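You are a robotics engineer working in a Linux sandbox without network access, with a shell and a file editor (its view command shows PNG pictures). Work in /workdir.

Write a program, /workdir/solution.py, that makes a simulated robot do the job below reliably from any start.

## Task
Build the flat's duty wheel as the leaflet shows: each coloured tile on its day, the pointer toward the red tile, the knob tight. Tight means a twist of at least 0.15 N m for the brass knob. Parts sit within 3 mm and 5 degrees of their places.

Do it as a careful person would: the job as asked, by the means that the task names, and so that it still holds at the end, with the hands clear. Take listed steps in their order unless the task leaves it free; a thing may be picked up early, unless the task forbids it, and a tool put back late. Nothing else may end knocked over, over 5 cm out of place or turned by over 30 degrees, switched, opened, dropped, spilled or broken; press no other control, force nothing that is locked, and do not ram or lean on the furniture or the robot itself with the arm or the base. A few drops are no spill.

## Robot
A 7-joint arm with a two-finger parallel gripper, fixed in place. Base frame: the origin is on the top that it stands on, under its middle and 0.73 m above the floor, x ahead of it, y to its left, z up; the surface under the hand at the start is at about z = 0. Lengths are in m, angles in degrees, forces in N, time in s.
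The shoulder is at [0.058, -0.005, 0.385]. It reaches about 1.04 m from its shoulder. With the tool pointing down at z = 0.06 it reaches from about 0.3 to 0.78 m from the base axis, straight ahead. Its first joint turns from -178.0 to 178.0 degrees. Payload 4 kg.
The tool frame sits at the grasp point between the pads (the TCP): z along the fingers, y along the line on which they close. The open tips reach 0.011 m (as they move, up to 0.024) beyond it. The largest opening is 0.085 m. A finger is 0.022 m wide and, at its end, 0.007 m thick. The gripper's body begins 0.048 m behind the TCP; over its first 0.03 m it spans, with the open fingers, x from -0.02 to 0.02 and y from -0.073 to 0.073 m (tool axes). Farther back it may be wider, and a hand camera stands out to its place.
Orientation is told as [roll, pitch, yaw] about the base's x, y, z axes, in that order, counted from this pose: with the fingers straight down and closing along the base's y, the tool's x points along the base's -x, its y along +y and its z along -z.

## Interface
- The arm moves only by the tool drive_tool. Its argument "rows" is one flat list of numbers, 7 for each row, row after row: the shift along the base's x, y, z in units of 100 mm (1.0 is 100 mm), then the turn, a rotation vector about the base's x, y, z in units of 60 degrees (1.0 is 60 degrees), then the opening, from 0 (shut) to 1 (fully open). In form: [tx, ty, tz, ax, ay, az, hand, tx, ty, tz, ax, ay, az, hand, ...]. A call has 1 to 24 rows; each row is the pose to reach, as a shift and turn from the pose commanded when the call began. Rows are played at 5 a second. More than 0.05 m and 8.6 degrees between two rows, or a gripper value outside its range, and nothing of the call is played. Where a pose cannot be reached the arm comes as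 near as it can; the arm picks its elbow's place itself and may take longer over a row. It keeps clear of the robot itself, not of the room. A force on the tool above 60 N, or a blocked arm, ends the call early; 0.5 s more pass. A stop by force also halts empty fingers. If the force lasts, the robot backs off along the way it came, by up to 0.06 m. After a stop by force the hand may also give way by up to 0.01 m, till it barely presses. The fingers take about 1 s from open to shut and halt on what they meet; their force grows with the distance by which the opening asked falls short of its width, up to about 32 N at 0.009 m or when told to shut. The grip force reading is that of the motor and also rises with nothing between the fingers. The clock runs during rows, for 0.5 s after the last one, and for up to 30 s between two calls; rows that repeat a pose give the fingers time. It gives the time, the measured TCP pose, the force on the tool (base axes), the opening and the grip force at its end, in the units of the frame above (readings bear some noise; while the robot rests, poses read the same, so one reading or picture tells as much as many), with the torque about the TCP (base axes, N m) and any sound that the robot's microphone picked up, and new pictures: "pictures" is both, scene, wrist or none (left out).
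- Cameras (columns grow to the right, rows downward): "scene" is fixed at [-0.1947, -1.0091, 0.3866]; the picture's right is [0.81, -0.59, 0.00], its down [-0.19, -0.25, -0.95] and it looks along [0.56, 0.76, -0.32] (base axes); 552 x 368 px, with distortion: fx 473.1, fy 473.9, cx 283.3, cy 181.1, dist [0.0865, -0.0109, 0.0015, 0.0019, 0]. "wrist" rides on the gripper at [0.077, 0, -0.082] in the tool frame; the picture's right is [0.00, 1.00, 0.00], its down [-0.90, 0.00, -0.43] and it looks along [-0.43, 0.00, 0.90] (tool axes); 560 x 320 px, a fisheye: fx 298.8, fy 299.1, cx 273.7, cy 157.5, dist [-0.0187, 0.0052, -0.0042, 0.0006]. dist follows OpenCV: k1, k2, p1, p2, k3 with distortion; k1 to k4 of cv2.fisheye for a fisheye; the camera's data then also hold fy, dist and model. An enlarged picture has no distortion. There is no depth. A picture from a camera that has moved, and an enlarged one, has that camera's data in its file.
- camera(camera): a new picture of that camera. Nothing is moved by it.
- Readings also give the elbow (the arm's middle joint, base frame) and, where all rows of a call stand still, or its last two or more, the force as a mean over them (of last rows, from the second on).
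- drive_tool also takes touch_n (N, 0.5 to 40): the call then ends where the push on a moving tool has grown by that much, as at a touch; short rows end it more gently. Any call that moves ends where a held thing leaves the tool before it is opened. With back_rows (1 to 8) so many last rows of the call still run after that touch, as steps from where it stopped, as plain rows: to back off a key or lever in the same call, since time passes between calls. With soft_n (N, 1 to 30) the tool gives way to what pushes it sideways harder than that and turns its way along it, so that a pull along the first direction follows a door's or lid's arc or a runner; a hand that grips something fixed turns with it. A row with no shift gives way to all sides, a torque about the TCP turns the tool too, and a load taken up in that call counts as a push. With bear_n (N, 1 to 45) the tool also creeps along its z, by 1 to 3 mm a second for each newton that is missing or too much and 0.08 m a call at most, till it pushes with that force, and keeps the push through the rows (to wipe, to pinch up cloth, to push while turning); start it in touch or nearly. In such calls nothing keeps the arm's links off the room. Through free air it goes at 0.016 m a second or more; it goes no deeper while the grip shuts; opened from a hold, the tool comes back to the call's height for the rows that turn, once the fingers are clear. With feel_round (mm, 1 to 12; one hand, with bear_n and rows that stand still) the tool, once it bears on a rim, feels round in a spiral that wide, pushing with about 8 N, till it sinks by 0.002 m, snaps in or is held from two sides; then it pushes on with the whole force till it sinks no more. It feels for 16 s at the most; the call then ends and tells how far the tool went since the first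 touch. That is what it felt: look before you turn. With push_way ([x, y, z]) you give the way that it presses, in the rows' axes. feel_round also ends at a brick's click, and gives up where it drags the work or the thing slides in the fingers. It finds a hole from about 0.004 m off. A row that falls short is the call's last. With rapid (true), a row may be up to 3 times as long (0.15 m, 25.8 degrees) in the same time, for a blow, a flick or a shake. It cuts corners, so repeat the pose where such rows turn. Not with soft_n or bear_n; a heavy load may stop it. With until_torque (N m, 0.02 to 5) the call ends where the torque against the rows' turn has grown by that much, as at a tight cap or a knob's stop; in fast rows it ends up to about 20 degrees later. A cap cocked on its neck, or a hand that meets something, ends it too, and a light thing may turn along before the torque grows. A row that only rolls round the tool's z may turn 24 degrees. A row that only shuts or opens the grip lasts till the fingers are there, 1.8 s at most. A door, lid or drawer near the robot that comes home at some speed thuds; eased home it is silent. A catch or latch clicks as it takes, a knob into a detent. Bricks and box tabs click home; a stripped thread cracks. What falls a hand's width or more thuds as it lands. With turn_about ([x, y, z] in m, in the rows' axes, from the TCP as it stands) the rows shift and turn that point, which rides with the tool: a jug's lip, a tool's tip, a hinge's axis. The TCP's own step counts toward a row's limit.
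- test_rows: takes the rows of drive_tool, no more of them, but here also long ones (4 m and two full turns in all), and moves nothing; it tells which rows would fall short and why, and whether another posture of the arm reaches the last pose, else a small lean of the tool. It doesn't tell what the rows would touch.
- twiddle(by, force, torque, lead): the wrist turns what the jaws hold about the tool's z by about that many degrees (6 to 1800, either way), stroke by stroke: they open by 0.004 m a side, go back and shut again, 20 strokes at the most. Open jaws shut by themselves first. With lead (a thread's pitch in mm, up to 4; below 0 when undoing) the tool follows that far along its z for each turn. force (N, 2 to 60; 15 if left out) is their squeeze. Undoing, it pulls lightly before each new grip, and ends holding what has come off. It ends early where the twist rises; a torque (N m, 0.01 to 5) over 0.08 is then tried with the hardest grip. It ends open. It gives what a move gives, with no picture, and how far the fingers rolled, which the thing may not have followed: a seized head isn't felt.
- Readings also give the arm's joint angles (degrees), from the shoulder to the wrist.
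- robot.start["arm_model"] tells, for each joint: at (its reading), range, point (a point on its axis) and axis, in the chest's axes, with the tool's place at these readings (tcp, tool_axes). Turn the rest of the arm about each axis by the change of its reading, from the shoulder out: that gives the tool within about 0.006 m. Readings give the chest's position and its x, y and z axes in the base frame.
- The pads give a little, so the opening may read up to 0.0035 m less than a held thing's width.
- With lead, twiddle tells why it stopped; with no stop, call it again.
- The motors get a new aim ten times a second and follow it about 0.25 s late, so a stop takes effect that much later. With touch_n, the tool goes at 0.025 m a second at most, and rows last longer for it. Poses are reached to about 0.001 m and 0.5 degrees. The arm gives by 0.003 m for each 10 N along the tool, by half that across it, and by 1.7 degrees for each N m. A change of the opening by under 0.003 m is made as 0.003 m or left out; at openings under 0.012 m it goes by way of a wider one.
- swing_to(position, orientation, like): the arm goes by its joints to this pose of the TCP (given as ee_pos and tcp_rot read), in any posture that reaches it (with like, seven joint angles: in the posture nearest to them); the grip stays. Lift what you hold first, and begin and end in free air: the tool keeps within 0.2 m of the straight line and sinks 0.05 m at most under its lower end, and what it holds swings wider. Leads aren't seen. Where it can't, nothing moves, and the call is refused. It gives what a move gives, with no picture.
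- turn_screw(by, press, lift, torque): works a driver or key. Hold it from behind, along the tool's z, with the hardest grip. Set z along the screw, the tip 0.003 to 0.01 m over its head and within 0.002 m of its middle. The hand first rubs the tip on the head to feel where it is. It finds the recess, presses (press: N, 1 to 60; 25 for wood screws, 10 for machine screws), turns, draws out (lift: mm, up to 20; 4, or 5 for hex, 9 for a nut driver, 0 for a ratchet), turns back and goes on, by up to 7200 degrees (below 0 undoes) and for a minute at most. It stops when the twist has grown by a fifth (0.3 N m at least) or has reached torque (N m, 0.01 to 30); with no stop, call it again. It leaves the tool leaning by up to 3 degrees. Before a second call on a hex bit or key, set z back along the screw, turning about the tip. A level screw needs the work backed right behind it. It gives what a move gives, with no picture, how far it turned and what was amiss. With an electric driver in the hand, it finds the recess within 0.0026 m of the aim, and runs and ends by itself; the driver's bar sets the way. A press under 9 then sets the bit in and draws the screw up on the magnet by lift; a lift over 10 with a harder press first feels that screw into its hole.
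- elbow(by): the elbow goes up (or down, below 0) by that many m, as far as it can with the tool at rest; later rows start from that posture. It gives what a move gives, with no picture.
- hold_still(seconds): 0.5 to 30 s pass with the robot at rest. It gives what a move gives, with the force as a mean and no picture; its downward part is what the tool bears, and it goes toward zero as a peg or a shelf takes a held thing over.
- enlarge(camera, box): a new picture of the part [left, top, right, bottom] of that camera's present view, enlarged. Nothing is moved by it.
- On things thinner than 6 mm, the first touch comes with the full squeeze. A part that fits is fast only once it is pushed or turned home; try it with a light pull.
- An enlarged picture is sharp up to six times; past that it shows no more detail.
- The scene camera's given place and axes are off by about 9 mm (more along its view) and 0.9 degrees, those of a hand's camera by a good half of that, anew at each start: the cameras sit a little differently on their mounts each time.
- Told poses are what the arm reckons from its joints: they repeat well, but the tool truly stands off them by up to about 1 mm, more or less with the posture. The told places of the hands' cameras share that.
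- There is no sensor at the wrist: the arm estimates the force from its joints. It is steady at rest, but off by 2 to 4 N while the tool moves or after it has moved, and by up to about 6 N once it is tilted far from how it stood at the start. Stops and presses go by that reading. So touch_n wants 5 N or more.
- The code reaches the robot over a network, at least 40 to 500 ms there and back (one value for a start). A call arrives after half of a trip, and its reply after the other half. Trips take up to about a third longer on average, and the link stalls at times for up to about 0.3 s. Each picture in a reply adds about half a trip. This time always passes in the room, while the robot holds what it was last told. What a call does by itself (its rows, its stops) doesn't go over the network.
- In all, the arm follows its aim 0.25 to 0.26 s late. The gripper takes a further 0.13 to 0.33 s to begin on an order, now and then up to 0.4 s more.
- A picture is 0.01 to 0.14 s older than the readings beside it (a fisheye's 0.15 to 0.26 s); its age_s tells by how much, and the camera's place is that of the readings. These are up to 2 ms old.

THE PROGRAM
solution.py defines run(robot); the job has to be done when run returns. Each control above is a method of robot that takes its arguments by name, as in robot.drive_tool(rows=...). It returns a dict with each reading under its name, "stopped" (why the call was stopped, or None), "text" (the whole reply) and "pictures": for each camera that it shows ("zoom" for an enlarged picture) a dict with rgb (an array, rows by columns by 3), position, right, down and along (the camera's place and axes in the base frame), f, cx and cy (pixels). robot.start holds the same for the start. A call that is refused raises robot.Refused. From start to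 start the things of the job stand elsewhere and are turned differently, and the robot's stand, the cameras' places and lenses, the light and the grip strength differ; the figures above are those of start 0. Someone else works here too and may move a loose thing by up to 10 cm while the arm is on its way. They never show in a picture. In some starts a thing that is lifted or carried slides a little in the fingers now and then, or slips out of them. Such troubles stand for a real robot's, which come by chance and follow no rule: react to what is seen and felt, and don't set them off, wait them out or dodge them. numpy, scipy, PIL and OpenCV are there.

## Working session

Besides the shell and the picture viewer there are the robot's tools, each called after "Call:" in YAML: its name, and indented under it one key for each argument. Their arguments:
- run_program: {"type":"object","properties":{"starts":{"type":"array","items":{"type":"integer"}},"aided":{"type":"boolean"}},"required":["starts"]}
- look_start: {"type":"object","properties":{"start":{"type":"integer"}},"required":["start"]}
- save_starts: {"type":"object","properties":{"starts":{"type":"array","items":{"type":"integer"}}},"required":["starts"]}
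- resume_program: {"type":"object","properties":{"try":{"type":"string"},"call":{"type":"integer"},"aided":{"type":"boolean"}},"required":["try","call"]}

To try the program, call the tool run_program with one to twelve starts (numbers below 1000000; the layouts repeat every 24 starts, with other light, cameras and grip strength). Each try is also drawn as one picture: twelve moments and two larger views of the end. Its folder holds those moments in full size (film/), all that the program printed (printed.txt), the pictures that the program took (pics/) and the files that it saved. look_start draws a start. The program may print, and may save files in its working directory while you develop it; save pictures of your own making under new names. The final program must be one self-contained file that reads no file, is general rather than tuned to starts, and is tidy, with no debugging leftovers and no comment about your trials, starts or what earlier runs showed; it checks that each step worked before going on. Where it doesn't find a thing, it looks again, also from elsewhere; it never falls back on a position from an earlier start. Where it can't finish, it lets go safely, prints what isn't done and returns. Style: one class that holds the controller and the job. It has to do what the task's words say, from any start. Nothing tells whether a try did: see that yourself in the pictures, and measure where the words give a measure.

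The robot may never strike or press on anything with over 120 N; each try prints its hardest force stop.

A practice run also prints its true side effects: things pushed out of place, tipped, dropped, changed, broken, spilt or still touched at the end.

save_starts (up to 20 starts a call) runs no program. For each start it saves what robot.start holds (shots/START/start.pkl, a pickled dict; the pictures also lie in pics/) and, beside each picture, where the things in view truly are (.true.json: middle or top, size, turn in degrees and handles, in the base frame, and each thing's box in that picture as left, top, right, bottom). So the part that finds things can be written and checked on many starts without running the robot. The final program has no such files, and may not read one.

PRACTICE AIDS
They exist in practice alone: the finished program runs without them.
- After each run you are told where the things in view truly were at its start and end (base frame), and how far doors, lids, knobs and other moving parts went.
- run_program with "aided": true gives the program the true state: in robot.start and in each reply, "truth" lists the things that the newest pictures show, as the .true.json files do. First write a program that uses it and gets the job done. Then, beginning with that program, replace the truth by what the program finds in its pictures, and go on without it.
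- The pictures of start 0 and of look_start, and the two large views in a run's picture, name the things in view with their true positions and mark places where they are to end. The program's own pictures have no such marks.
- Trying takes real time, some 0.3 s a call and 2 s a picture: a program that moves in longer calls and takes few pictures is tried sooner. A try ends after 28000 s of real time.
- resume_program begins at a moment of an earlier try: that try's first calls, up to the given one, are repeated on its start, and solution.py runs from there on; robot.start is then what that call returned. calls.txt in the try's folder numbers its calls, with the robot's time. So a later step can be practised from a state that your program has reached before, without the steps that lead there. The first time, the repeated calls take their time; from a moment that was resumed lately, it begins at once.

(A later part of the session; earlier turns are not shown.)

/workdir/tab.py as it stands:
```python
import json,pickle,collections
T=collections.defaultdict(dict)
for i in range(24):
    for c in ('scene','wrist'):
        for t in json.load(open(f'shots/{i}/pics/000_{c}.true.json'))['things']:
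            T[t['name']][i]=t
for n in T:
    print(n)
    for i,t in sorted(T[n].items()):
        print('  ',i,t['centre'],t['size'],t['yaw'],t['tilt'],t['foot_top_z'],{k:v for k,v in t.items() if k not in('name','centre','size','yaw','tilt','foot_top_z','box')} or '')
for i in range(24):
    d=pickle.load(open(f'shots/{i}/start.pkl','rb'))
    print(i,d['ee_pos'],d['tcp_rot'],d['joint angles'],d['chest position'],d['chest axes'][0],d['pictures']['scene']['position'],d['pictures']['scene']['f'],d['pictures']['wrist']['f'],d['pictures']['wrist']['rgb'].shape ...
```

View /workdir/m_scene.png

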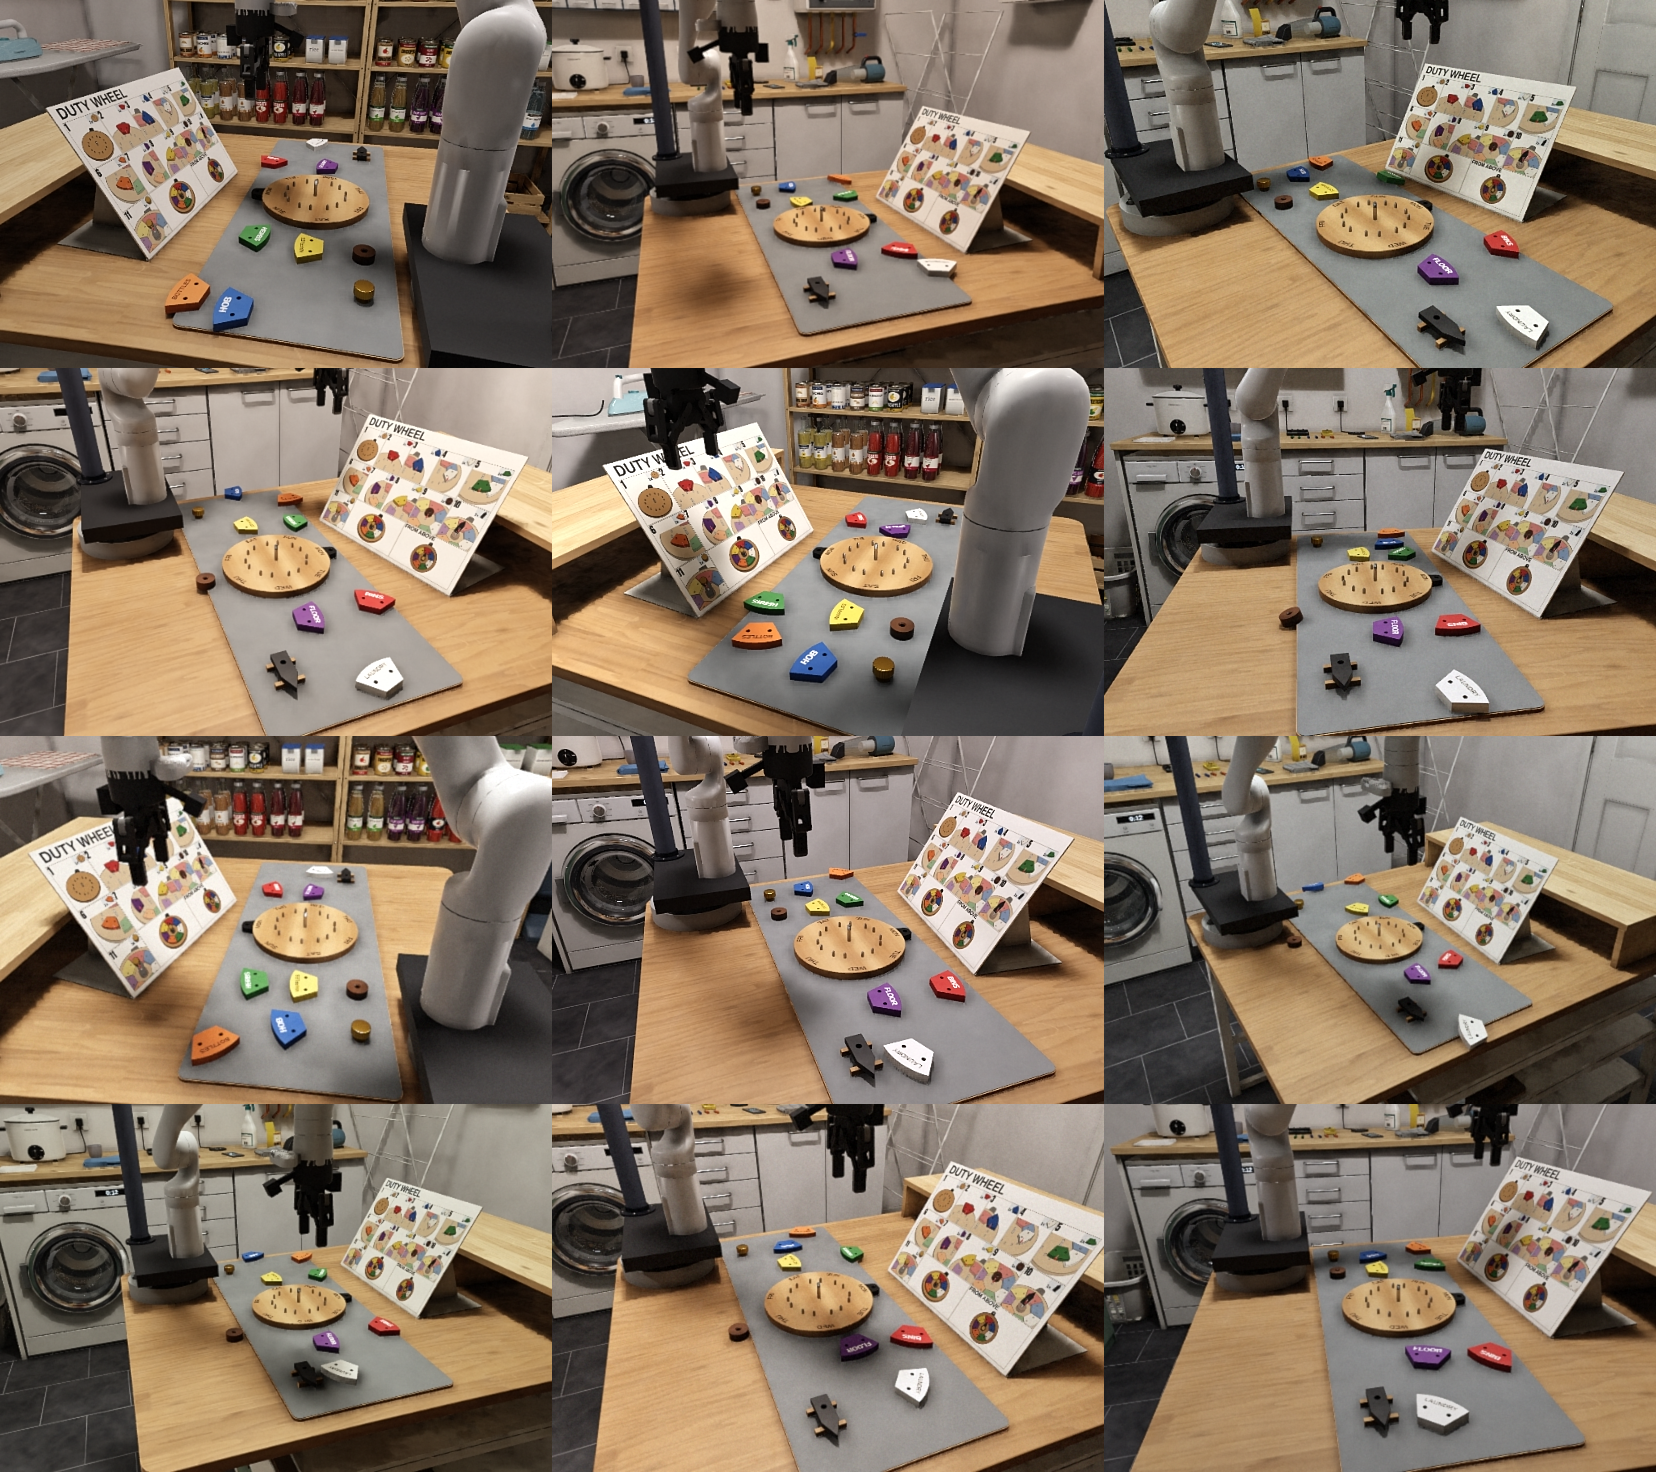

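Call:
run_program:
  starts: [0]
  aided: true

```text
start 0: the program ran to its end; ended at 9 s after 21 calls; force stops 0; side effects: none; picture: runs/003_start0/film.png
truly, at the start (base frame, m): red duty tile middle [0.38, -0.525, 0.016], turned -82.0 degrees; blue duty tile middle [0.285, 0.005, 0.016], turned -102.0 degrees; white duty tile middle [0.321, -0.65, 0.016], turned -12.0 degrees; green duty tile middle [0.38, -0.125, 0.016], turned -76.0 degrees; orange duty tile middle [0.433, 0.019, 0.016], turned 123.0 degrees; purple duty tile middle [0.285, -0.525, 0.016], turned -99.0 degrees; yellow duty tile middle [0.285, -0.125, 0.016], turned -87.0 degrees; wooden collar middle [0.059, -0.312, 0.009], turned -150.0 degrees; black pointer middle [0.195, -0.642, 0.023], turned -180.0 degrees; brass knob middle [0.185, -0.015, 0.021], turned -90.0 degrees; duty wheel leaflet middle [0.604, -0.382, 0.133], turned -82.0 degrees; duty wheel base middle [0.309, -0.325, 0.037], turned -90.0 degrees; grey craft mat middle [0.295, -0.325, 0.009], turned -90.0 degrees
truly, at the end (base frame, m): red duty tile middle [0.38, -0.525, 0.016], turned -82.0 degrees; blue duty tile middle [0.285, 0.005, 0.016], turned -102.0 degrees; white duty tile middle [0.321, -0.65, 0.016], turned -12.0 degrees; green duty tile middle [0.38, -0.125, 0.016], turned -76.0 degrees; orange duty tile middle [0.433, 0.019, 0.016], turned 123.0 degrees; purple duty tile middle [0.285, -0.525, 0.016], turned -99.0 degrees; yellow duty tile middle [0.285, -0.125, 0.016], turned -87.0 degrees; wooden collar middle [0.059, -0.312, 0.009], turned -150.0 degrees; black pointer middle [0.195, -0.642, 0.023], turned -180.0 degrees; brass knob middle [0.185, -0.015, 0.021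], turned -90.0 degrees; duty wheel leaflet middle [0.604, -0.382, 0.133], turned -82.0 degrees; duty wheel base middle [0.309, -0.325, 0.037], turned -90.0 degrees; grey craft mat middle [0.295, -0.325, 0.009], turned -90.0 degrees
, 'f': 1596.8, 'cx': 525.5, 'cy': 406.4, 'age_s': 0.218} (560, 560, 3)
5.91 times; it has an f, cx and cy of its own {'position': array([ 0.3768, -0.2696,  0.4402]), 'right': array([-0.0016,  1.    ,  0.0017]), 'down': array([9.029e-01, 7.000e-04, 4.299e-01]), 'along': array([ 0.4299,  0.0022, -0.9029]), 'f': 1765.4, 'cx': 1268.1, 'cy': 366.5, 'age_s': 0.217} (560, 560, 3)
6.99 times; it has an f, cx and cy of its own {'position': array([ 0.3768, -0.2696,  0.4402]), 'right': array([-0.0016,  1.    ,  0.0017]), 'down': array([9.029e-01, 7.000e-04, 4.299e-01]), 'along': array([ 0.4299,  0.0022, -0.9029]), 'f': 2089.0, 'cx': 71.2, 'cy': 496.8, 'age_s': 0.212} (560, 560, 3)
6.76 times; it has an f, cx and cy of its own {'position': array([ 0.3768, -0.2696,  0.4402]), 'right': array([-0.0016,  1.    ,  0.0017]), 'down': array([9.028e-01, 7.000e-04, 4.299e-01]), 'along': array([ 0.4299,  0.0022, -0.9028]), 'f': 2018.4, 'cx': 25.1, 'cy': 104.4, 'age_s': 0.22} (560, 560, 3)
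6.99 times; it has an f, cx and cy of its own {'position': array([ 0.3768, -0.2696,  0.4402]), 'right': array([-0.0016,  1.    ,  0.0017]), 'down': array([9.029e-01, 7.000e-04, 4.299e-01]), 'along': array([ 0.4299,  0.0022, -0.9029]), 'f': 2089.0, 'cx': 523.9, 'cy': 62.8, 'age_s': 0.202} (560, 560, 3)
6.36 times; it has an f, cx and cy of its own {'position': array([ 0.3768, -0.2696,  0.4402]), 'right': array([-0.0016,  1.    ,  0.0016]), 'down': array([9.029e-01, 7.000e-04, 4.299e-01]), 'along': array([ 0.4299,  0.0022, -0.9029]), 'f': 1899.2, 'cx': 971.3, 'cy': 52.8, 'age_s': 0.224} (560, 560, 3)
4.58 times; it has an f, cx and cy of its own {'position': array([ 0.3768, -0.2696,  0.4402]), 'right': array([-0.0016,  1.    ,  0.0017]), 'down': array([9.029e-01, 7.000e-04, 4.299e-01]), 'along': array([ 0.4299,  0.0022, -0.9029]), 'f': 1369.9, 'cx': 1192.0, 'cy': 69.0, 'age_s': 0.199} (560, 560, 3)
5.30 times; it has an f, cx and cy of its own {'position': array([ 0.3768, -0.2696,  0.4402]), 'right': array([-0.0016,  1.    ,  0.0017]), 'down': array([9.029e-01, 7.000e-04, 4.299e-01]), 'along': array([ 0.4299,  0.0022, -0.9029]), 'f': 1582.6, 'cx': 465.1, 'cy': -280.9, 'age_s': 0.217} (560, 560, 3)
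4.92 times; it has an f, cx and cy of its own {'position': array([ 0.3768, -0.2696,  0.4402]), 'right': array([-0.0016,  1.    ,  0.0016]), 'down': array([9.028e-01, 7.000e-04, 4.299e-01]), 'along': array([ 0.4299,  0.0022, -0.9028]), 'f': 1471.2, 'cx': -5.2, 'cy': -236.2, 'age_s': 0.212} (560, 560, 3)
```

```bash
cd /workdir; ls runs/003_start0 runs/003_start0/pics; head -c 1500 runs/003_start0/printed.txt; cat runs/003_start0/calls.txt | head; cat > mont.py <<'E'
import sys
from PIL import Image
def mont(files,out,cols=3,rot=0,size=None):
    ims=[Image.open(f).convert('RGB').rotate(rot,expand=True) for f in files]
    if size: ims=[i.resize((size,int(i.height*size/i.width)),Image.LANCZOS) for i in ims]
    w=max(i.width for i in ims);h=max(i.height for i in ims)
    W=Image.new('RGB',(w*cols,h*((len(ims)+cols-1)//cols)))
    for k,i in enumerate(ims): W.paste(i,((k%cols)*w,(k//cols)*h))
    W.save(out)
if __name__=='__main__':
    mont(sys.argv[5:],sys.argv[1],int(sys.argv[2]),int(sys.argv[3]),int(sys.argv[4]) or None)
E
python3 mont.py m1.png 3 180 0 $(ls runs/003_start0/pics/*.png | tail -9)
python3 mont.py m2.png 3 0 0 $(ls runs/003_start0/pics/*zoom*.png | head -11 | tail -9)
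```

```text
runs/003_start0:
calls.txt
film
film.png
pics
printed.txt
solution.py

runs/003_start0/pics:
000_scene.json
000_scene.png
000_wrist.json
000_wrist.png
001_zoom.json
001_zoom.png
002_zoom.json
002_zoom.png
003_zoom.json
003_zoom.png
004_zoom.json
004_zoom.png
005_zoom.json
005_zoom.png
006_zoom.json
006_zoom.png
007_zoom.json
007_zoom.png
008_zoom.json
008_zoom.png
009_zoom.json
009_zoom.png
010_zoom.json
010_zoom.png
011_zoom.json
011_zoom.png
012_zoom.json
012_zoom.png
013_zoom.json
013_zoom.png
015_zoom.json
015_zoom.png
016_zoom.json
016_zoom.png
017_zoom.json
017_zoom.png
018_zoom.json
018_zoom.png
019_zoom.json
019_zoom.png
020_zoom.json
020_zoom.png
021_zoom.json
021_zoom.png
022_zoom.json
022_zoom.png
[{'name': 'red duty tile', 'centre': [0.38, -0.525, 0.016], 'size': [0.082, 0.052, 0.015], 'yaw': -82.0, 'tilt': 0, 'foot_top_z': [0.008, 0.023]}, {'name': 'blue duty tile', 'centre': [0.285, 0.005, 0.016], 'size': [0.082, 0.052, 0.015], 'yaw': -102.0, 'tilt': 0, 'foot_top_z': [0.008, 0.023]}, {'name': 'white duty tile', 'centre': [0.321, -0.65, 0.016], 'size': [0.082, 0.052, 0.015], 'yaw': -12.0, 'tilt': 0, 'foot_top_z': [0.008, 0.023]}, {'name': 'green duty tile', 'centre': [0.38, -0.125, 0.016], 'size': [0.082, 0.052, 0.015], 'yaw': -76.0, 'tilt': 0, 'foot_top_z': [0.008, 0.023]}, {'name': 'orange duty tile', 'centre': [0.433, 0.019, 0.016], 'size': [0.082, 0.052, 0.015], 'yaw': 123.0, 'tilt': 0, 'foot_top_z': [0.008, 0.023]}, {'name': 'purple duty tile', 'centre': [0.285, -0.525, 0.016], 'size': [0.082, 0.052, 0.015], 'yaw': -99.0, 'tilt': 0, 'foot_top_z': [0.008, 0.023]}, {'name': 'yellow duty tile', 'centre': [0.285, -0.125, 0.016], 'size': [0.082, 0.052, 0.015], 'yaw': -87.0, 'tilt': 0, 'foot_top_z': [0.008, 0.023]}, {'name': 'wooden collar', 'centre':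 [0.059, -0.312, 0.009], 'size': [0.04, 0.04, 0.018], 'yaw': -150.0, 'tilt': 0, 'foot_top_z': [0.0, 0.018]}, {'name': 'black pointer', 'centre': [0.195, -0.642, 0.023], 'size': [0.028, 0.082, 0.01], 'yaw': -180.0, 'tilt': 0, 'foot_top_z': [0.018, 0.028]}, {'name': 'brass knob', 'centre': [0.185, -0.015, 0.021], 'size': [0.032, 0.032, 0.026], 'yaw': -90.0, 'tilt': 0, 'foot_top_z': [0.008, 0.034]}, {'name': 'duty wheel leaf1 0.2 s enlarge
2 0.6 s enlarge
3 1.0 s enlarge
4 1.4 s enlarge
5 1.8 s enlarge
6 2.2 s enlarge
7 2.6 s enlarge
8 3.0 s enlarge
9 3.4 s enlarge
10 3.8 s enlarge
```

View /workdir/m1.png

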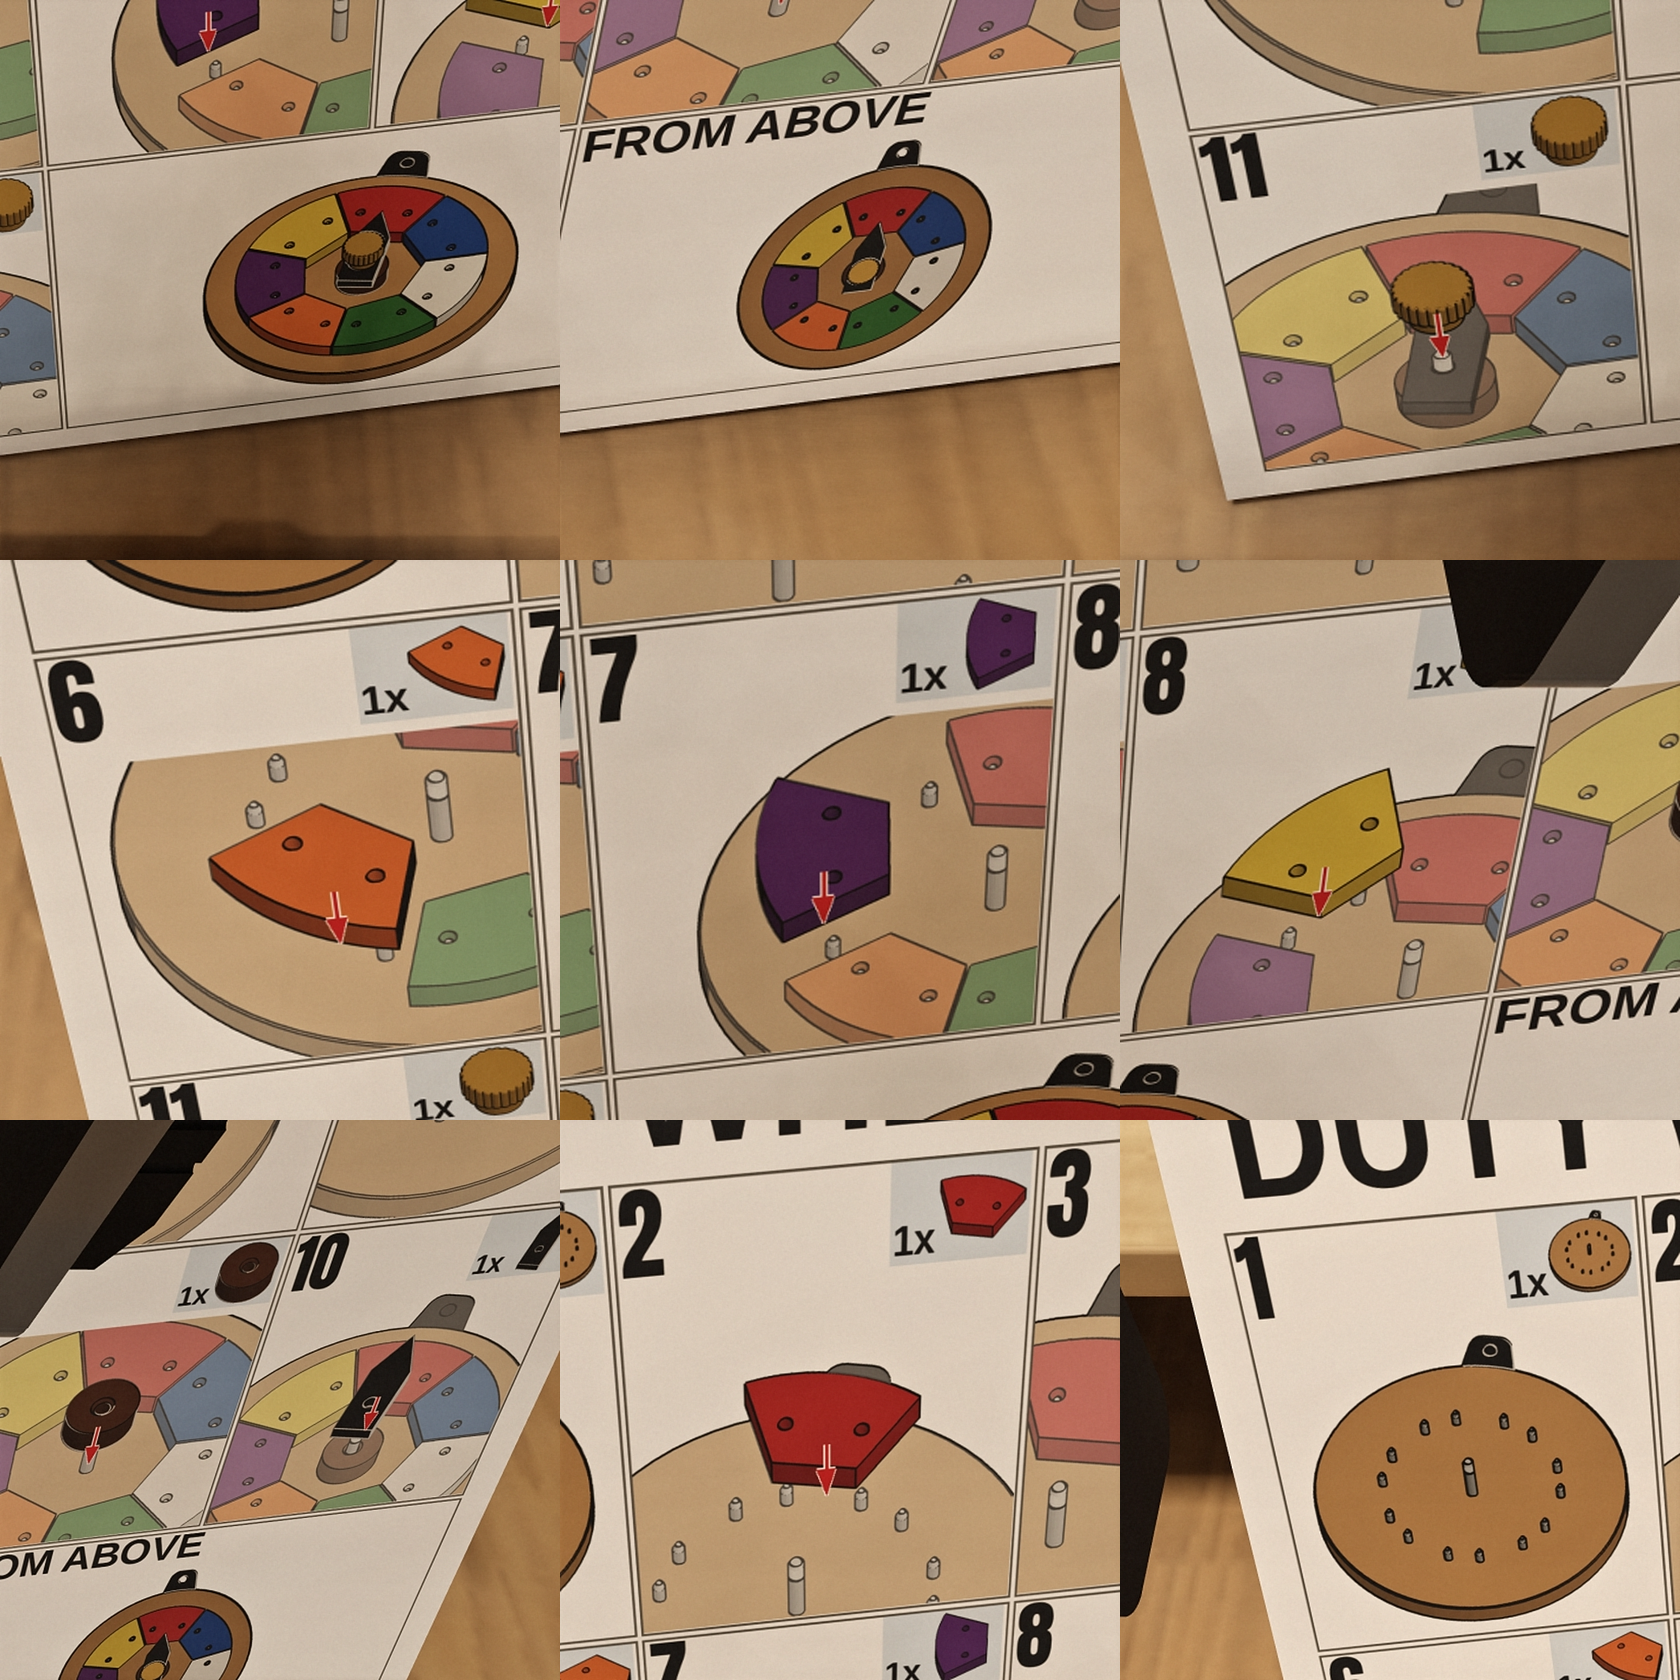

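View /workdir/m2.png

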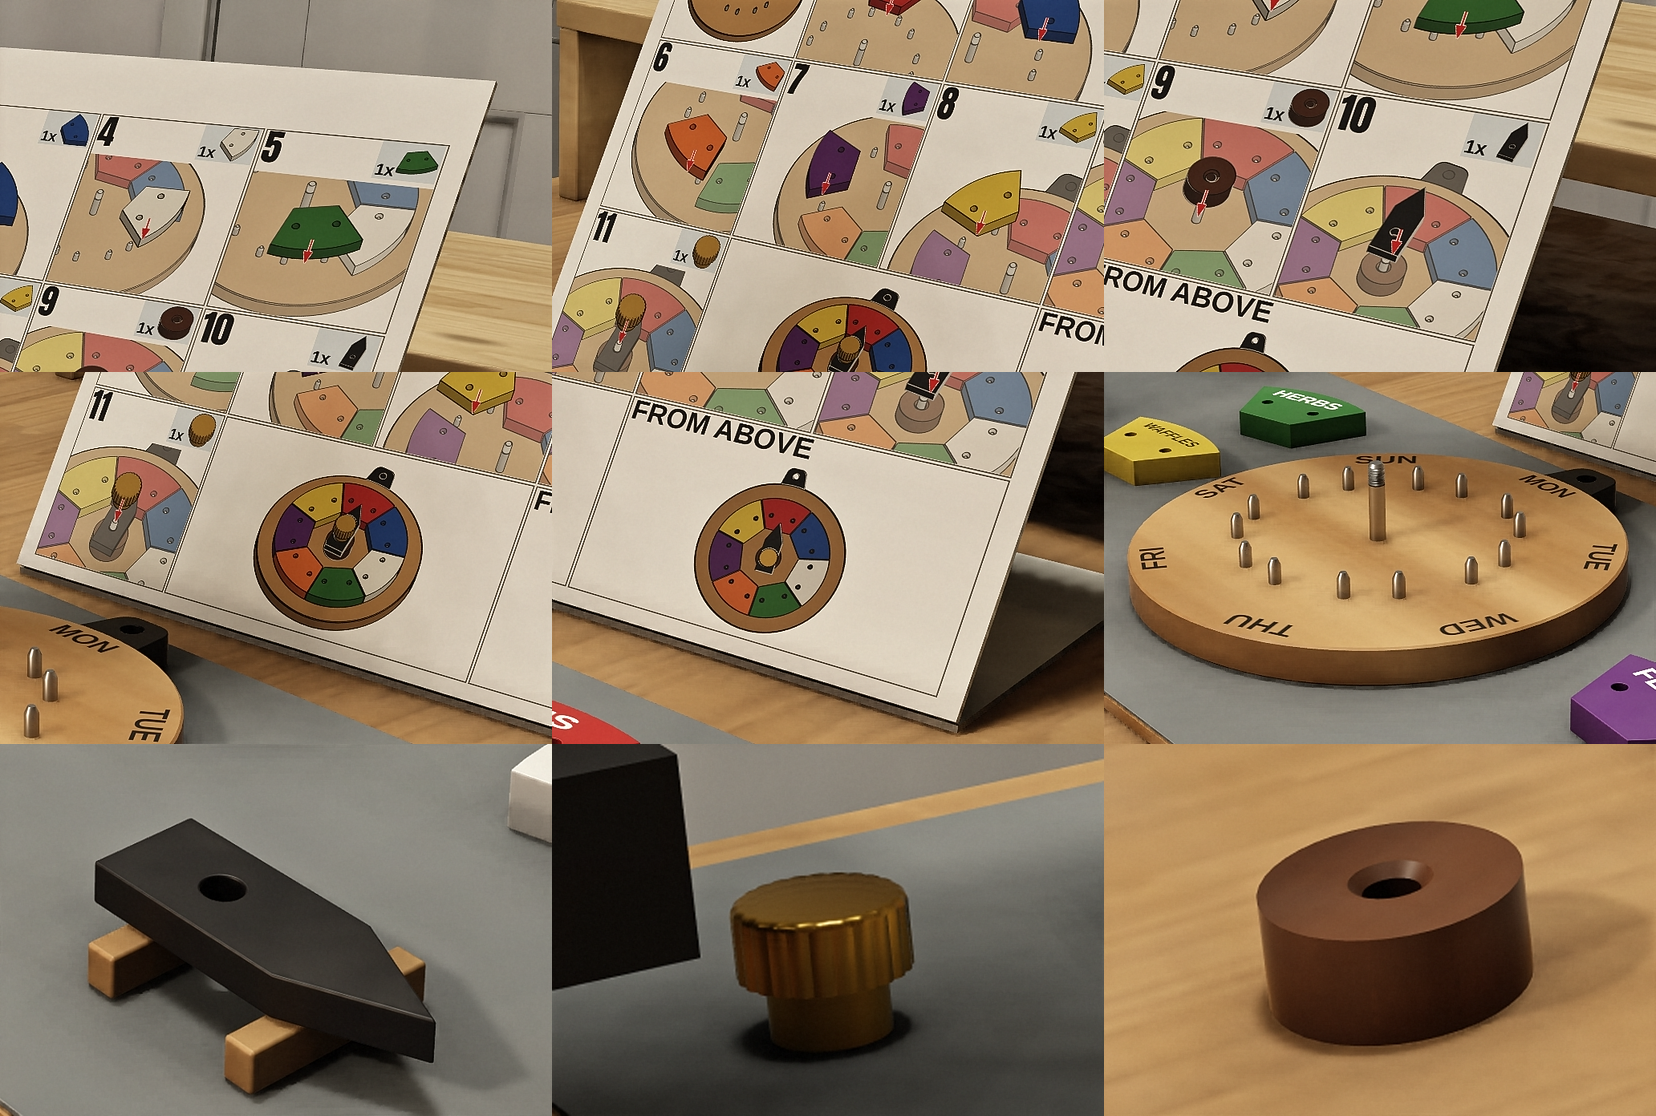

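```bash
cd /workdir
cat > devlib.py <<'E'
import numpy as np, pickle, os, time
from scipy.spatial.transform import Rotation as Rot
R0=np.diag([-1.,1.,-1.])
def Rz(a): return Rot.from_euler('z',a,degrees=True).as_matrix()
def Ry(a): return Rot.from_euler('y',a,degrees=True).as_matrix()
def Rx(a): return Rot.from_euler('x',a,degrees=True).as_matrix()
def wrap(a): return (a+180)%360-180
def down(camaz): return Rz(camaz+180)@R0
class Dev:
    def __init__(s,robot):
        s.r=robot; s.last=robot.start; s.log=[]; s.hand=robot.start['opening']/0.085
        s.p=np.array(s.last['ee_pos']); s.R=s.measR()
    def measR(s): return Rot.from_euler('xyz',s.last['tcp_rot'],degrees=True).as_matrix()@R0
    def sync(s): s.p=np.array(s.last['ee_pos']); s.R=s.measR()
    def az(s,p): return np.degrees(np.arctan2(p[1],p[0]-0.06))
    def split(s,R):
        z=R[:,2]; ax=np.cross([0,0,-1.],z); n=np.linalg.norm(ax)
        lean=ax/n*np.arctan2(n,-z[2]) if n>1e-9 else np.zeros(3)
        F=Rot.from_rotvec(-lean).as_matrix()@R
        return lean,np.degrees(np.arctan2(F[1,0],F[0,0]))
    def path(s,p,R,step=0.04,turn=8.0):
        l0,c0=s.split(s.R); l1,c1=s.split(R)
        j7=s.last['joint angles'][6]
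        psi0=j7+wrap(c0-s.az(s.p)-j7); psi1=wrap(c1-s.az(p))
        dc=psi1-psi0+s.az(p)-s.az(s.p)
        n=int(max(1,np.ceil(np.linalg.norm(p-s.p)/step),np.ceil(np.hypot(dc,np.degrees(np.linalg.norm(l1-l0)))/turn)))
        return [(s.p+(p-s.p)*t,Rot.from_rotvec(l0+(l1-l0)*t).as_matrix()@down(c0+dc*t)) for t in np.arange(1,n+1)/n]
    def rows(s,poses,hand):
        out=[]
        for p,R in poses: out+=list((p-s.p)*10)+list(Rot.from_matrix(R@s.R.T).as_rotvec(degrees=True)/60)+[hand]
        return [float(v) for v in out]
    def show(s,tag=''):
        r=s.last; print(tag,'t',r['clock'],'p',r['ee_pos'],r['tcp_rot'],'F',r['contact_force'],'T',r['torque'],'o',r['opening'],r['grasp_force'],'q',r['joint angles'],r['stopped'])
    def go(s,p,R=None,hand=None,step=0.04,turn=8.0,hold=0,**kw):
        p=np.array(p,float); R=s.R if R is None else R
        if hand is not None: s.hand=hand
        P=s.path(p,R,step,turn); P+=[P[-1]]*hold
        while P:
            c,P=P[:20],P[20:]
            s.last=s.r.drive_tool(rows=s.rows(c,s.hand),**kw); s.p,s.R=c[-1]
            if s.last['stopped']: s.sync(); break
        return s.last
    def grip(s,w,n=1):
        s.hand=w/0.085
        s.last=s.r.drive_tool(rows=[0,0,0,0,0,0,s.hand]*n); return s.last
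    def keep(s,tag,r,cam):
        pic=dict(r['pictures'][cam]); pic.update(tag=tag,ee_pos=s.last['ee_pos'],tcp_rot=s.last['tcp_rot'],q=s.last['joint angles'],opening=s.last['opening'],truth=r.get('truth'))
        s.log.append(pic); return pic
    def pic(s,tag,cam='wrist'): return s.keep(tag,s.r.camera(camera=cam),cam)
    def zoom(s,tag,box,cam='wrist'): return s.keep(tag,s.r.enlarge(camera=cam,box=[int(round(b)) for b in box]),'zoom')
    def px(s,X):
        X=np.array(X,float); L=s.R.T@(X-s.p)-np.array([0.077,0,-0.082])
        c=np.array([L[1],-0.903*L[0]-0.43*L[2],-0.43*L[0]+0.903*L[2]]); r=np.hypot(c[0],c[1]); th=np.arctan2(r,c[2])
        return np.array([273.7,157.5])+298.8*th*(1-0.0187*th*th)*c[:2]/max(r,1e-9),np.linalg.norm(c)
    def zoom_at(s,tag,X,rad):
        u,d=s.px(X); h=max(46,rad/d*298.8)
        return s.zoom(tag,[max(0,u[0]-h),max(0,u[1]-h),min(560,u[0]+h),min(320,u[1]+h)])
    def save(s,name='log.pkl'): pickle.dump(s.log,open(name,'wb'))
E
cat > solution.py <<'E'
import sys,os
sys.path.insert(0,'/workdir')
from devlib import *
def run(robot):
    print(os.getcwd())
    d=Dev(robot)
    C=np.array([0.295,-0.325,0.023])
    d.go([0.33,-0.325,0.33],down(180)); d.show()
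    for k,(az,h,back) in enumerate([(180,0.22,0.06),(90+30,0.22,0.06),(30,0.22,0.06),(-45,0.22,0.06),(-120,0.22,0.06),(-120,0.10,0.0),(-45,0.10,0.0),(45,0.10,0.0)]):
        R=down(az); p=C+R[:,0]*back; p[2]=h
        d.go(p,R,hold=1); d.show(str(az)); print('  cmd',p)
        d.pic('full%d'%k)
        d.zoom_at('wheel%d'%k,C,0.135)
        d.zoom_at('pins%d'%k,C,0.08)
        if k in(0,5): d.zoom_at('stud%d'%k,C+[0,0,0.02],0.03)
    d.go([0.3,-0.325,0.2],down(-45))
    for pos,tilt in (([0.285,0.005,0.035],0),([0.285,0.005,0.035],5),([0.185,-0.015,0.04],0),([0.185,-0.015,0.04],15),([0.185,-0.015,0.04],20),([0.185,-0.015,0.04],25),([0.185,-0.015,0.04],30),([0.185,0.035,0.04],25),([0.092,-0.157,0.03],20),([0.185,-0.075,0.03],20)):
        for flip in (0,90,170):
            pos=np.array(pos); a=d.az(pos); R=Rz(a)@Ry(tilt)@down(flip)
            P=d.path(pos,R); P=[P[len(P)//2],P[-1]]
            t=robot.test_rows(rows=d.rows(P,0.6)); print(pos,tilt,flip,t['text'], [k for k in t])
    d.save()
E
```

```text
(no output)
```

Call:
run_program:
  starts: [0]
  aided: true

```text
start 0: the program ran to its end; ended at 53 s after 67 calls; force stops 0; side effects: none; picture: runs/004_start0/film.png
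truly, at the start (base frame, m): red duty tile middle [0.38, -0.525, 0.016], turned -82.0 degrees; blue duty tile middle [0.285, 0.005, 0.016], turned -102.0 degrees; white duty tile middle [0.321, -0.65, 0.016], turned -12.0 degrees; green duty tile middle [0.38, -0.125, 0.016], turned -76.0 degrees; orange duty tile middle [0.433, 0.019, 0.016], turned 123.0 degrees; purple duty tile middle [0.285, -0.525, 0.016], turned -99.0 degrees; yellow duty tile middle [0.285, -0.125, 0.016], turned -87.0 degrees; wooden collar middle [0.059, -0.312, 0.009], turned -150.0 degrees; black pointer middle [0.195, -0.642, 0.023], turned -180.0 degrees; brass knob middle [0.185, -0.015, 0.021], turned -90.0 degrees; duty wheel leaflet middle [0.604, -0.382, 0.133], turned -82.0 degrees; duty wheel base middle [0.309, -0.325, 0.037], turned -90.0 degrees; grey craft mat middle [0.295, -0.325, 0.009], turned -90.0 degrees
truly, at the end (base frame, m): red duty tile middle [0.38, -0.525, 0.016], turned -82.0 degrees; blue duty tile middle [0.285, 0.005, 0.016], turned -102.0 degrees; white duty tile middle [0.321, -0.65, 0.016], turned -12.0 degrees; green duty tile middle [0.38, -0.125, 0.016], turned -76.0 degrees; orange duty tile middle [0.433, 0.019, 0.016], turned 123.0 degrees; purple duty tile middle [0.285, -0.525, 0.016], turned -99.0 degrees; yellow duty tile middle [0.285, -0.125, 0.016], turned -87.0 degrees; wooden collar middle [0.059, -0.312, 0.009], turned -150.0 degrees; black pointer middle [0.195, -0.642, 0.023], turned -180.0 degrees; brass knob middle [0.185, -0.015, 0.021], turned -90.0 degrees; duty wheel base middle [0.309, -0.325, 0.037], turned -90.0 degrees; grey craft mat middle [0.295, -0.325, 0.009], turned -90.0 degrees; duty wheel leaflet middle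 [0.604, -0.382, 0.133], turned -82.0 degrees
170 would fall short: row 2 (row 2: joint 4 at its end (1 is at the shoulder); short by 0.127 m and 184.0 degrees; another posture of the arm reaches the last pose) ['stopped', 'text', 'would fall short', 'truth', 'pictures']
[ 0.185 -0.015  0.04 ] 25 0 every row is in reach ['stopped', 'text', 'every row is in reach', 'truth', 'pictures']
[ 0.185 -0.015  0.04 ] 25 90 every row is in reach ['stopped', 'text', 'every row is in reach', 'truth', 'pictures']
[ 0.185 -0.015  0.04 ] 25 170 would fall short: row 2 (row 2: joint 4 at its end (1 is at the shoulder); short by 0.121 m and 176.0 degrees; another posture of the arm reaches the last pose) ['stopped', 'text', 'would fall short', 'truth', 'pictures']
[ 0.185 -0.015  0.04 ] 30 0 every row is in reach ['stopped', 'text', 'every row is in reach', 'truth', 'pictures']
[ 0.185 -0.015  0.04 ] 30 90 every row is in reach ['stopped', 'text', 'every row is in reach', 'truth', 'pictures']
[ 0.185 -0.015  0.04 ] 30 170 would fall short: row 2 (row 2: joint 4 at its end (1 is at the shoulder); short by 0.112 m and 162.0 degrees; another posture of the arm reaches the last pose) ['stopped', 'text', 'would fall short', 'truth', 'pictures']
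[0.185 0.035 0.04 ] 25 0 every row is in reach ['stopped', 'text', 'every row is in reach', 'truth', 'pictures']
[0.185 0.035 0.04 ] 25 90 every row is in reach ['stopped', 'text', 'every row is in reach', 'truth', 'pictures']
[0.185 0.035 0.04 ] 25 170 would fall short: row 2 (row 2: joint 4 at its end (1 is at the shoulder); short by 0.156 m and 195.0 degrees; another posture of the arm reaches the last pose) ['stopped', 'text', 'would fall short', 'truth', 'pictures']
[ 0.092 -0.157  0.03 ] 20 0 every row is in reach ['stopped', 'text', 'every row is in reach', 'truth', 'pictures']
[ 0.092 -0.157  0.03 ] 20 90 would fall short: row 2 (row 2: the arm would meet the robot's body; short by 0.052 m and 9.0 degrees; no clear posture reaches the last pose from here) ['stopped', 'text', 'would fall short', 'truth', 'pictures']
[ 0.092 -0.157  0.03 ] 20 170 every row is in reach ['stopped', 'text', 'every row is in reach', 'truth', 'pictures']
[ 0.185 -0.075  0.03 ] 20 0 every row is in reach ['stopped', 'text', 'every row is in reach', 'truth', 'pictures']
[ 0.185 -0.075  0.03 ] 20 90 every row is in reach ['stopped', 'text', 'every row is in reach', 'truth', 'pictures']
[ 0.185 -0.075  0.03 ] 20 170 every row is in reach ['stopped', 'text', 'every row is in reach', 'truth', 'pictures']
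```

```bash
cd /workdir; ls runs/004_start0; cut -c1-230 runs/004_start0/printed.txt | sed "s/\['stopped.*//" | head -40; python3 mont.py m1.png 3 0 0 $(ls runs/004_start0/pics/*.png | sed -n '3,6p;19,23p')
```

```text
calls.txt
film
film.png
log.pkl
pics
printed.txt
solution.py
/workdir/runs/004_start0
 t 1.5 p [0.3287, -0.325, 0.33] [0.1, -0.2, 0.1] F [1.5, 0.0, 1.2] T [0.03, 0.13, 0.1] o 0.085 0.1 q [-34.4, 20.0, 22.2, 97.9, -8.5, 63.7, -120.8] None
180 t 3.3 p [0.2348, -0.3254, 0.2204] [0.0, 0.0, 0.1] F [0.7, 0.2, 1.6] T [0.01, -0.05, 0.12] o 0.085 0.0 q [-45.3, 24.1, 22.1, 117.2, -13.6, 41.0, -104.0] None
  cmd [ 0.235 -0.325  0.22 ]
120 t 14.5 p [0.2651, -0.2735, 0.2204] [0.0, -0.2, -60.0] F [0.2, 1.0, 0.4] T [-0.17, -0.08, 0.15] o 0.085 0.1 q [-95.8, 35.0, -60.7, 120.2, 41.6, 49.0, 130.2] None
  cmd [ 0.265      -0.27303848  0.22      ]
30 t 19.4 p [0.3469, -0.2953, 0.2196] [-0.2, 0.0, -150.2] F [-1.5, 0.4, 1.6] T [-0.09, -0.32, 0.13] o 0.085 0.1 q [-69.1, 32.3, -33.1, 107.8, 23.4, 46.9, 53.5] None
  cmd [ 0.34696152 -0.295       0.22      ]
-45 t 23.6 p [0.3374, -0.3677, 0.2202] [0.2, -0.2, 134.9] F [0.2, 0.7, 1.6] T [-0.16, -0.07, 0.04] o 0.085 0.1 q [-61.2, 33.5, -12.3, 98.8, 9.3, 48.9, -0.4] None
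  cmd [ 0.33742641 -0.36742641  0.22      ]
-120 t 27.8 p [0.2645, -0.3771, 0.2204] [0.1, -0.2, 59.9] F [1.0, 0.4, -0.1] T [-0.06, 0.04, 0.07] o 0.085 0.0 q [-56.4, 29.4, 7.6, 105.5, -5.3, 45.6, -53.3] None
  cmd [ 0.265      -0.37696152  0.22      ]
-120 t 30.8 p [0.2956, -0.3251, 0.1] [0.0, 0.0, 60.0] F [-1.0, 0.1, 2.2] T [-0.03, -0.23, 0.12] o 0.085 0.1 q [-50.3, 41.6, 5.7, 115.7, -9.6, 23.1, -56.6] None
  cmd [ 0.295 -0.325  0.1  ]
-45 t 35.4 p [0.2952, -0.3254, 0.0999] [-0.1, -0.2, 135.1] F [0.3, 0.7, 1.0] T [-0.03, -0.14, 0.18] o 0.085 0.1 q [-63.1, 42.7, -12.5, 115.0, 20.6, 24.6, -10.0] None
  cmd [ 0.295 -0.325  0.1  ]
45 t 40.0 p [0.2952, -0.3255, 0.1002] [0.2, -0.2, -135.2] F [-0.5, 0.1, 1.7] T [-0.05, -0.3, 0.03] o 0.085 0.0 q [-77.8, 47.9, -34.7, 114.8, 50.6, 33.3, 52.3] None
  cmd [ 0.295 -0.325  0.1  ]
[0.285 0.005 0.035] 0 0 would fall short: row 2 (row 2: joint 4 at its end (1 is at the shoulder); short by 0.037 m and 5.0 degrees; no clear posture reaches the last pose from here; it does with the tool turned by [15.0, 0.0, 0.0
[0.285 0.005 0.035] 0 90 would fall short: row 2 (row 2: joint 4 at its end (1 is at the shoulder); short by 0.041 m and 16.0 degrees; no clear posture reaches the last pose from here; it does with the tool turned by [0.0, 15.0, 0
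[0.285 0.005 0.035] 0 170 would fall short: row 2 (row 2: joint 4 at its end (1 is at the shoulder); short by 0.046 m and 70.0 degrees; no clear posture reaches the last pose from here; it does with the tool turned by [-15.0, 2.0,
[0.285 0.005 0.035] 5 0 every row is in reach 
[0.285 0.005 0.035] 5 90 every row is in reach 
[0.285 0.005 0.035] 5 170 every row is in reach 
[ 0.185 -0.015  0.04 ] 0 0 would fall short: row 1, 2 (row 1: joint 4 at its end (1 is at the shoulder); short by 0.022 m and 2.0 degrees; no clear posture reaches the last pose from here; it does with the tool turned by [-19.0, 2
[ 0.185 -0.015  0.04 ] 0 90 would fall short: row 2 (row 2: joint 4 at its end (1 is at the shoulder); short by 0.169 m and 59.0 degrees; no clear posture reaches the last pose from here; it does with the tool turned by [4.0, 30.0
[ 0.185 -0.015  0.04 ] 0 170 would fall short: row 2 (row 2: joint 4 at its end (1 is at the shoulder); short by 0.158 m and 229.0 degrees; no clear posture reaches the last pose from here; it does with the tool turned by [-14.0, 
[ 0.185 -0.015  0.04 ] 15 0 would fall short: row 2 (row 2: joint 4 at its end (1 is at the shoulder); short by 0.082 m and 9.0 degrees; no clear posture reaches the last pose from here; it does with the tool turned by [-9.0, 12.0
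[ 0.185 -0.015  0.04 ] 15 90 would fall short: row 2 (row 2: joint 4 at its end (1 is at the shoulder); short by 0.077 m and 27.0 degrees; no clear posture reaches the last pose from here; it does with the tool turned by [2.0, 15.
[ 0.185 -0.015  0.04 ] 15 170 would fall short: row 2 (row 2: joint 4 at its end (1 is at the shoulder); short by 0.134 m and 196.0 degrees; no clear posture reaches the last pose from here; it does with the tool turned by [-14.0,
[ 0.185 -0.015  0.04 ] 20 0 every row is in reach 
[ 0.185 -0.015  0.04 ] 20 90 every row is in reach 
[ 0.185 -0.015  0.04 ] 20 170 would fall short: row 2 (row 2: joint 4 at its end (1 is at the shoulder); short by 0.127 m and 184.0 degrees; another posture of the arm reaches the last pose) 
[ 0.185 -0.015  0.04 ] 25 0 every row is in reach 
[ 0.185 -0.015  0.04 ] 25 90 every row is in reach 
[ 0.185 -0.015  0.04 ] 25 170 would fall short: row 2 (row 2: joint 4 at its end (1 is at the shoulder); short by 0.121 m and 176.0 degrees; another posture of the arm reaches the last pose) 
[ 0.185 -0.015  0.04 ] 30 0 every row is in reach 
[ 0.185 -0.015  0.04 ] 30 90 every row is in reach 
[ 0.185 -0.015  0.04 ] 30 170 would fall short: row 2 (row 2: joint 4 at its end (1 is at the shoulder); short by 0.112 m and 162.0 degrees; another posture of the arm reaches the last pose) 
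[0.185 0.035 0.04 ] 25 0 every row is in reach 
```

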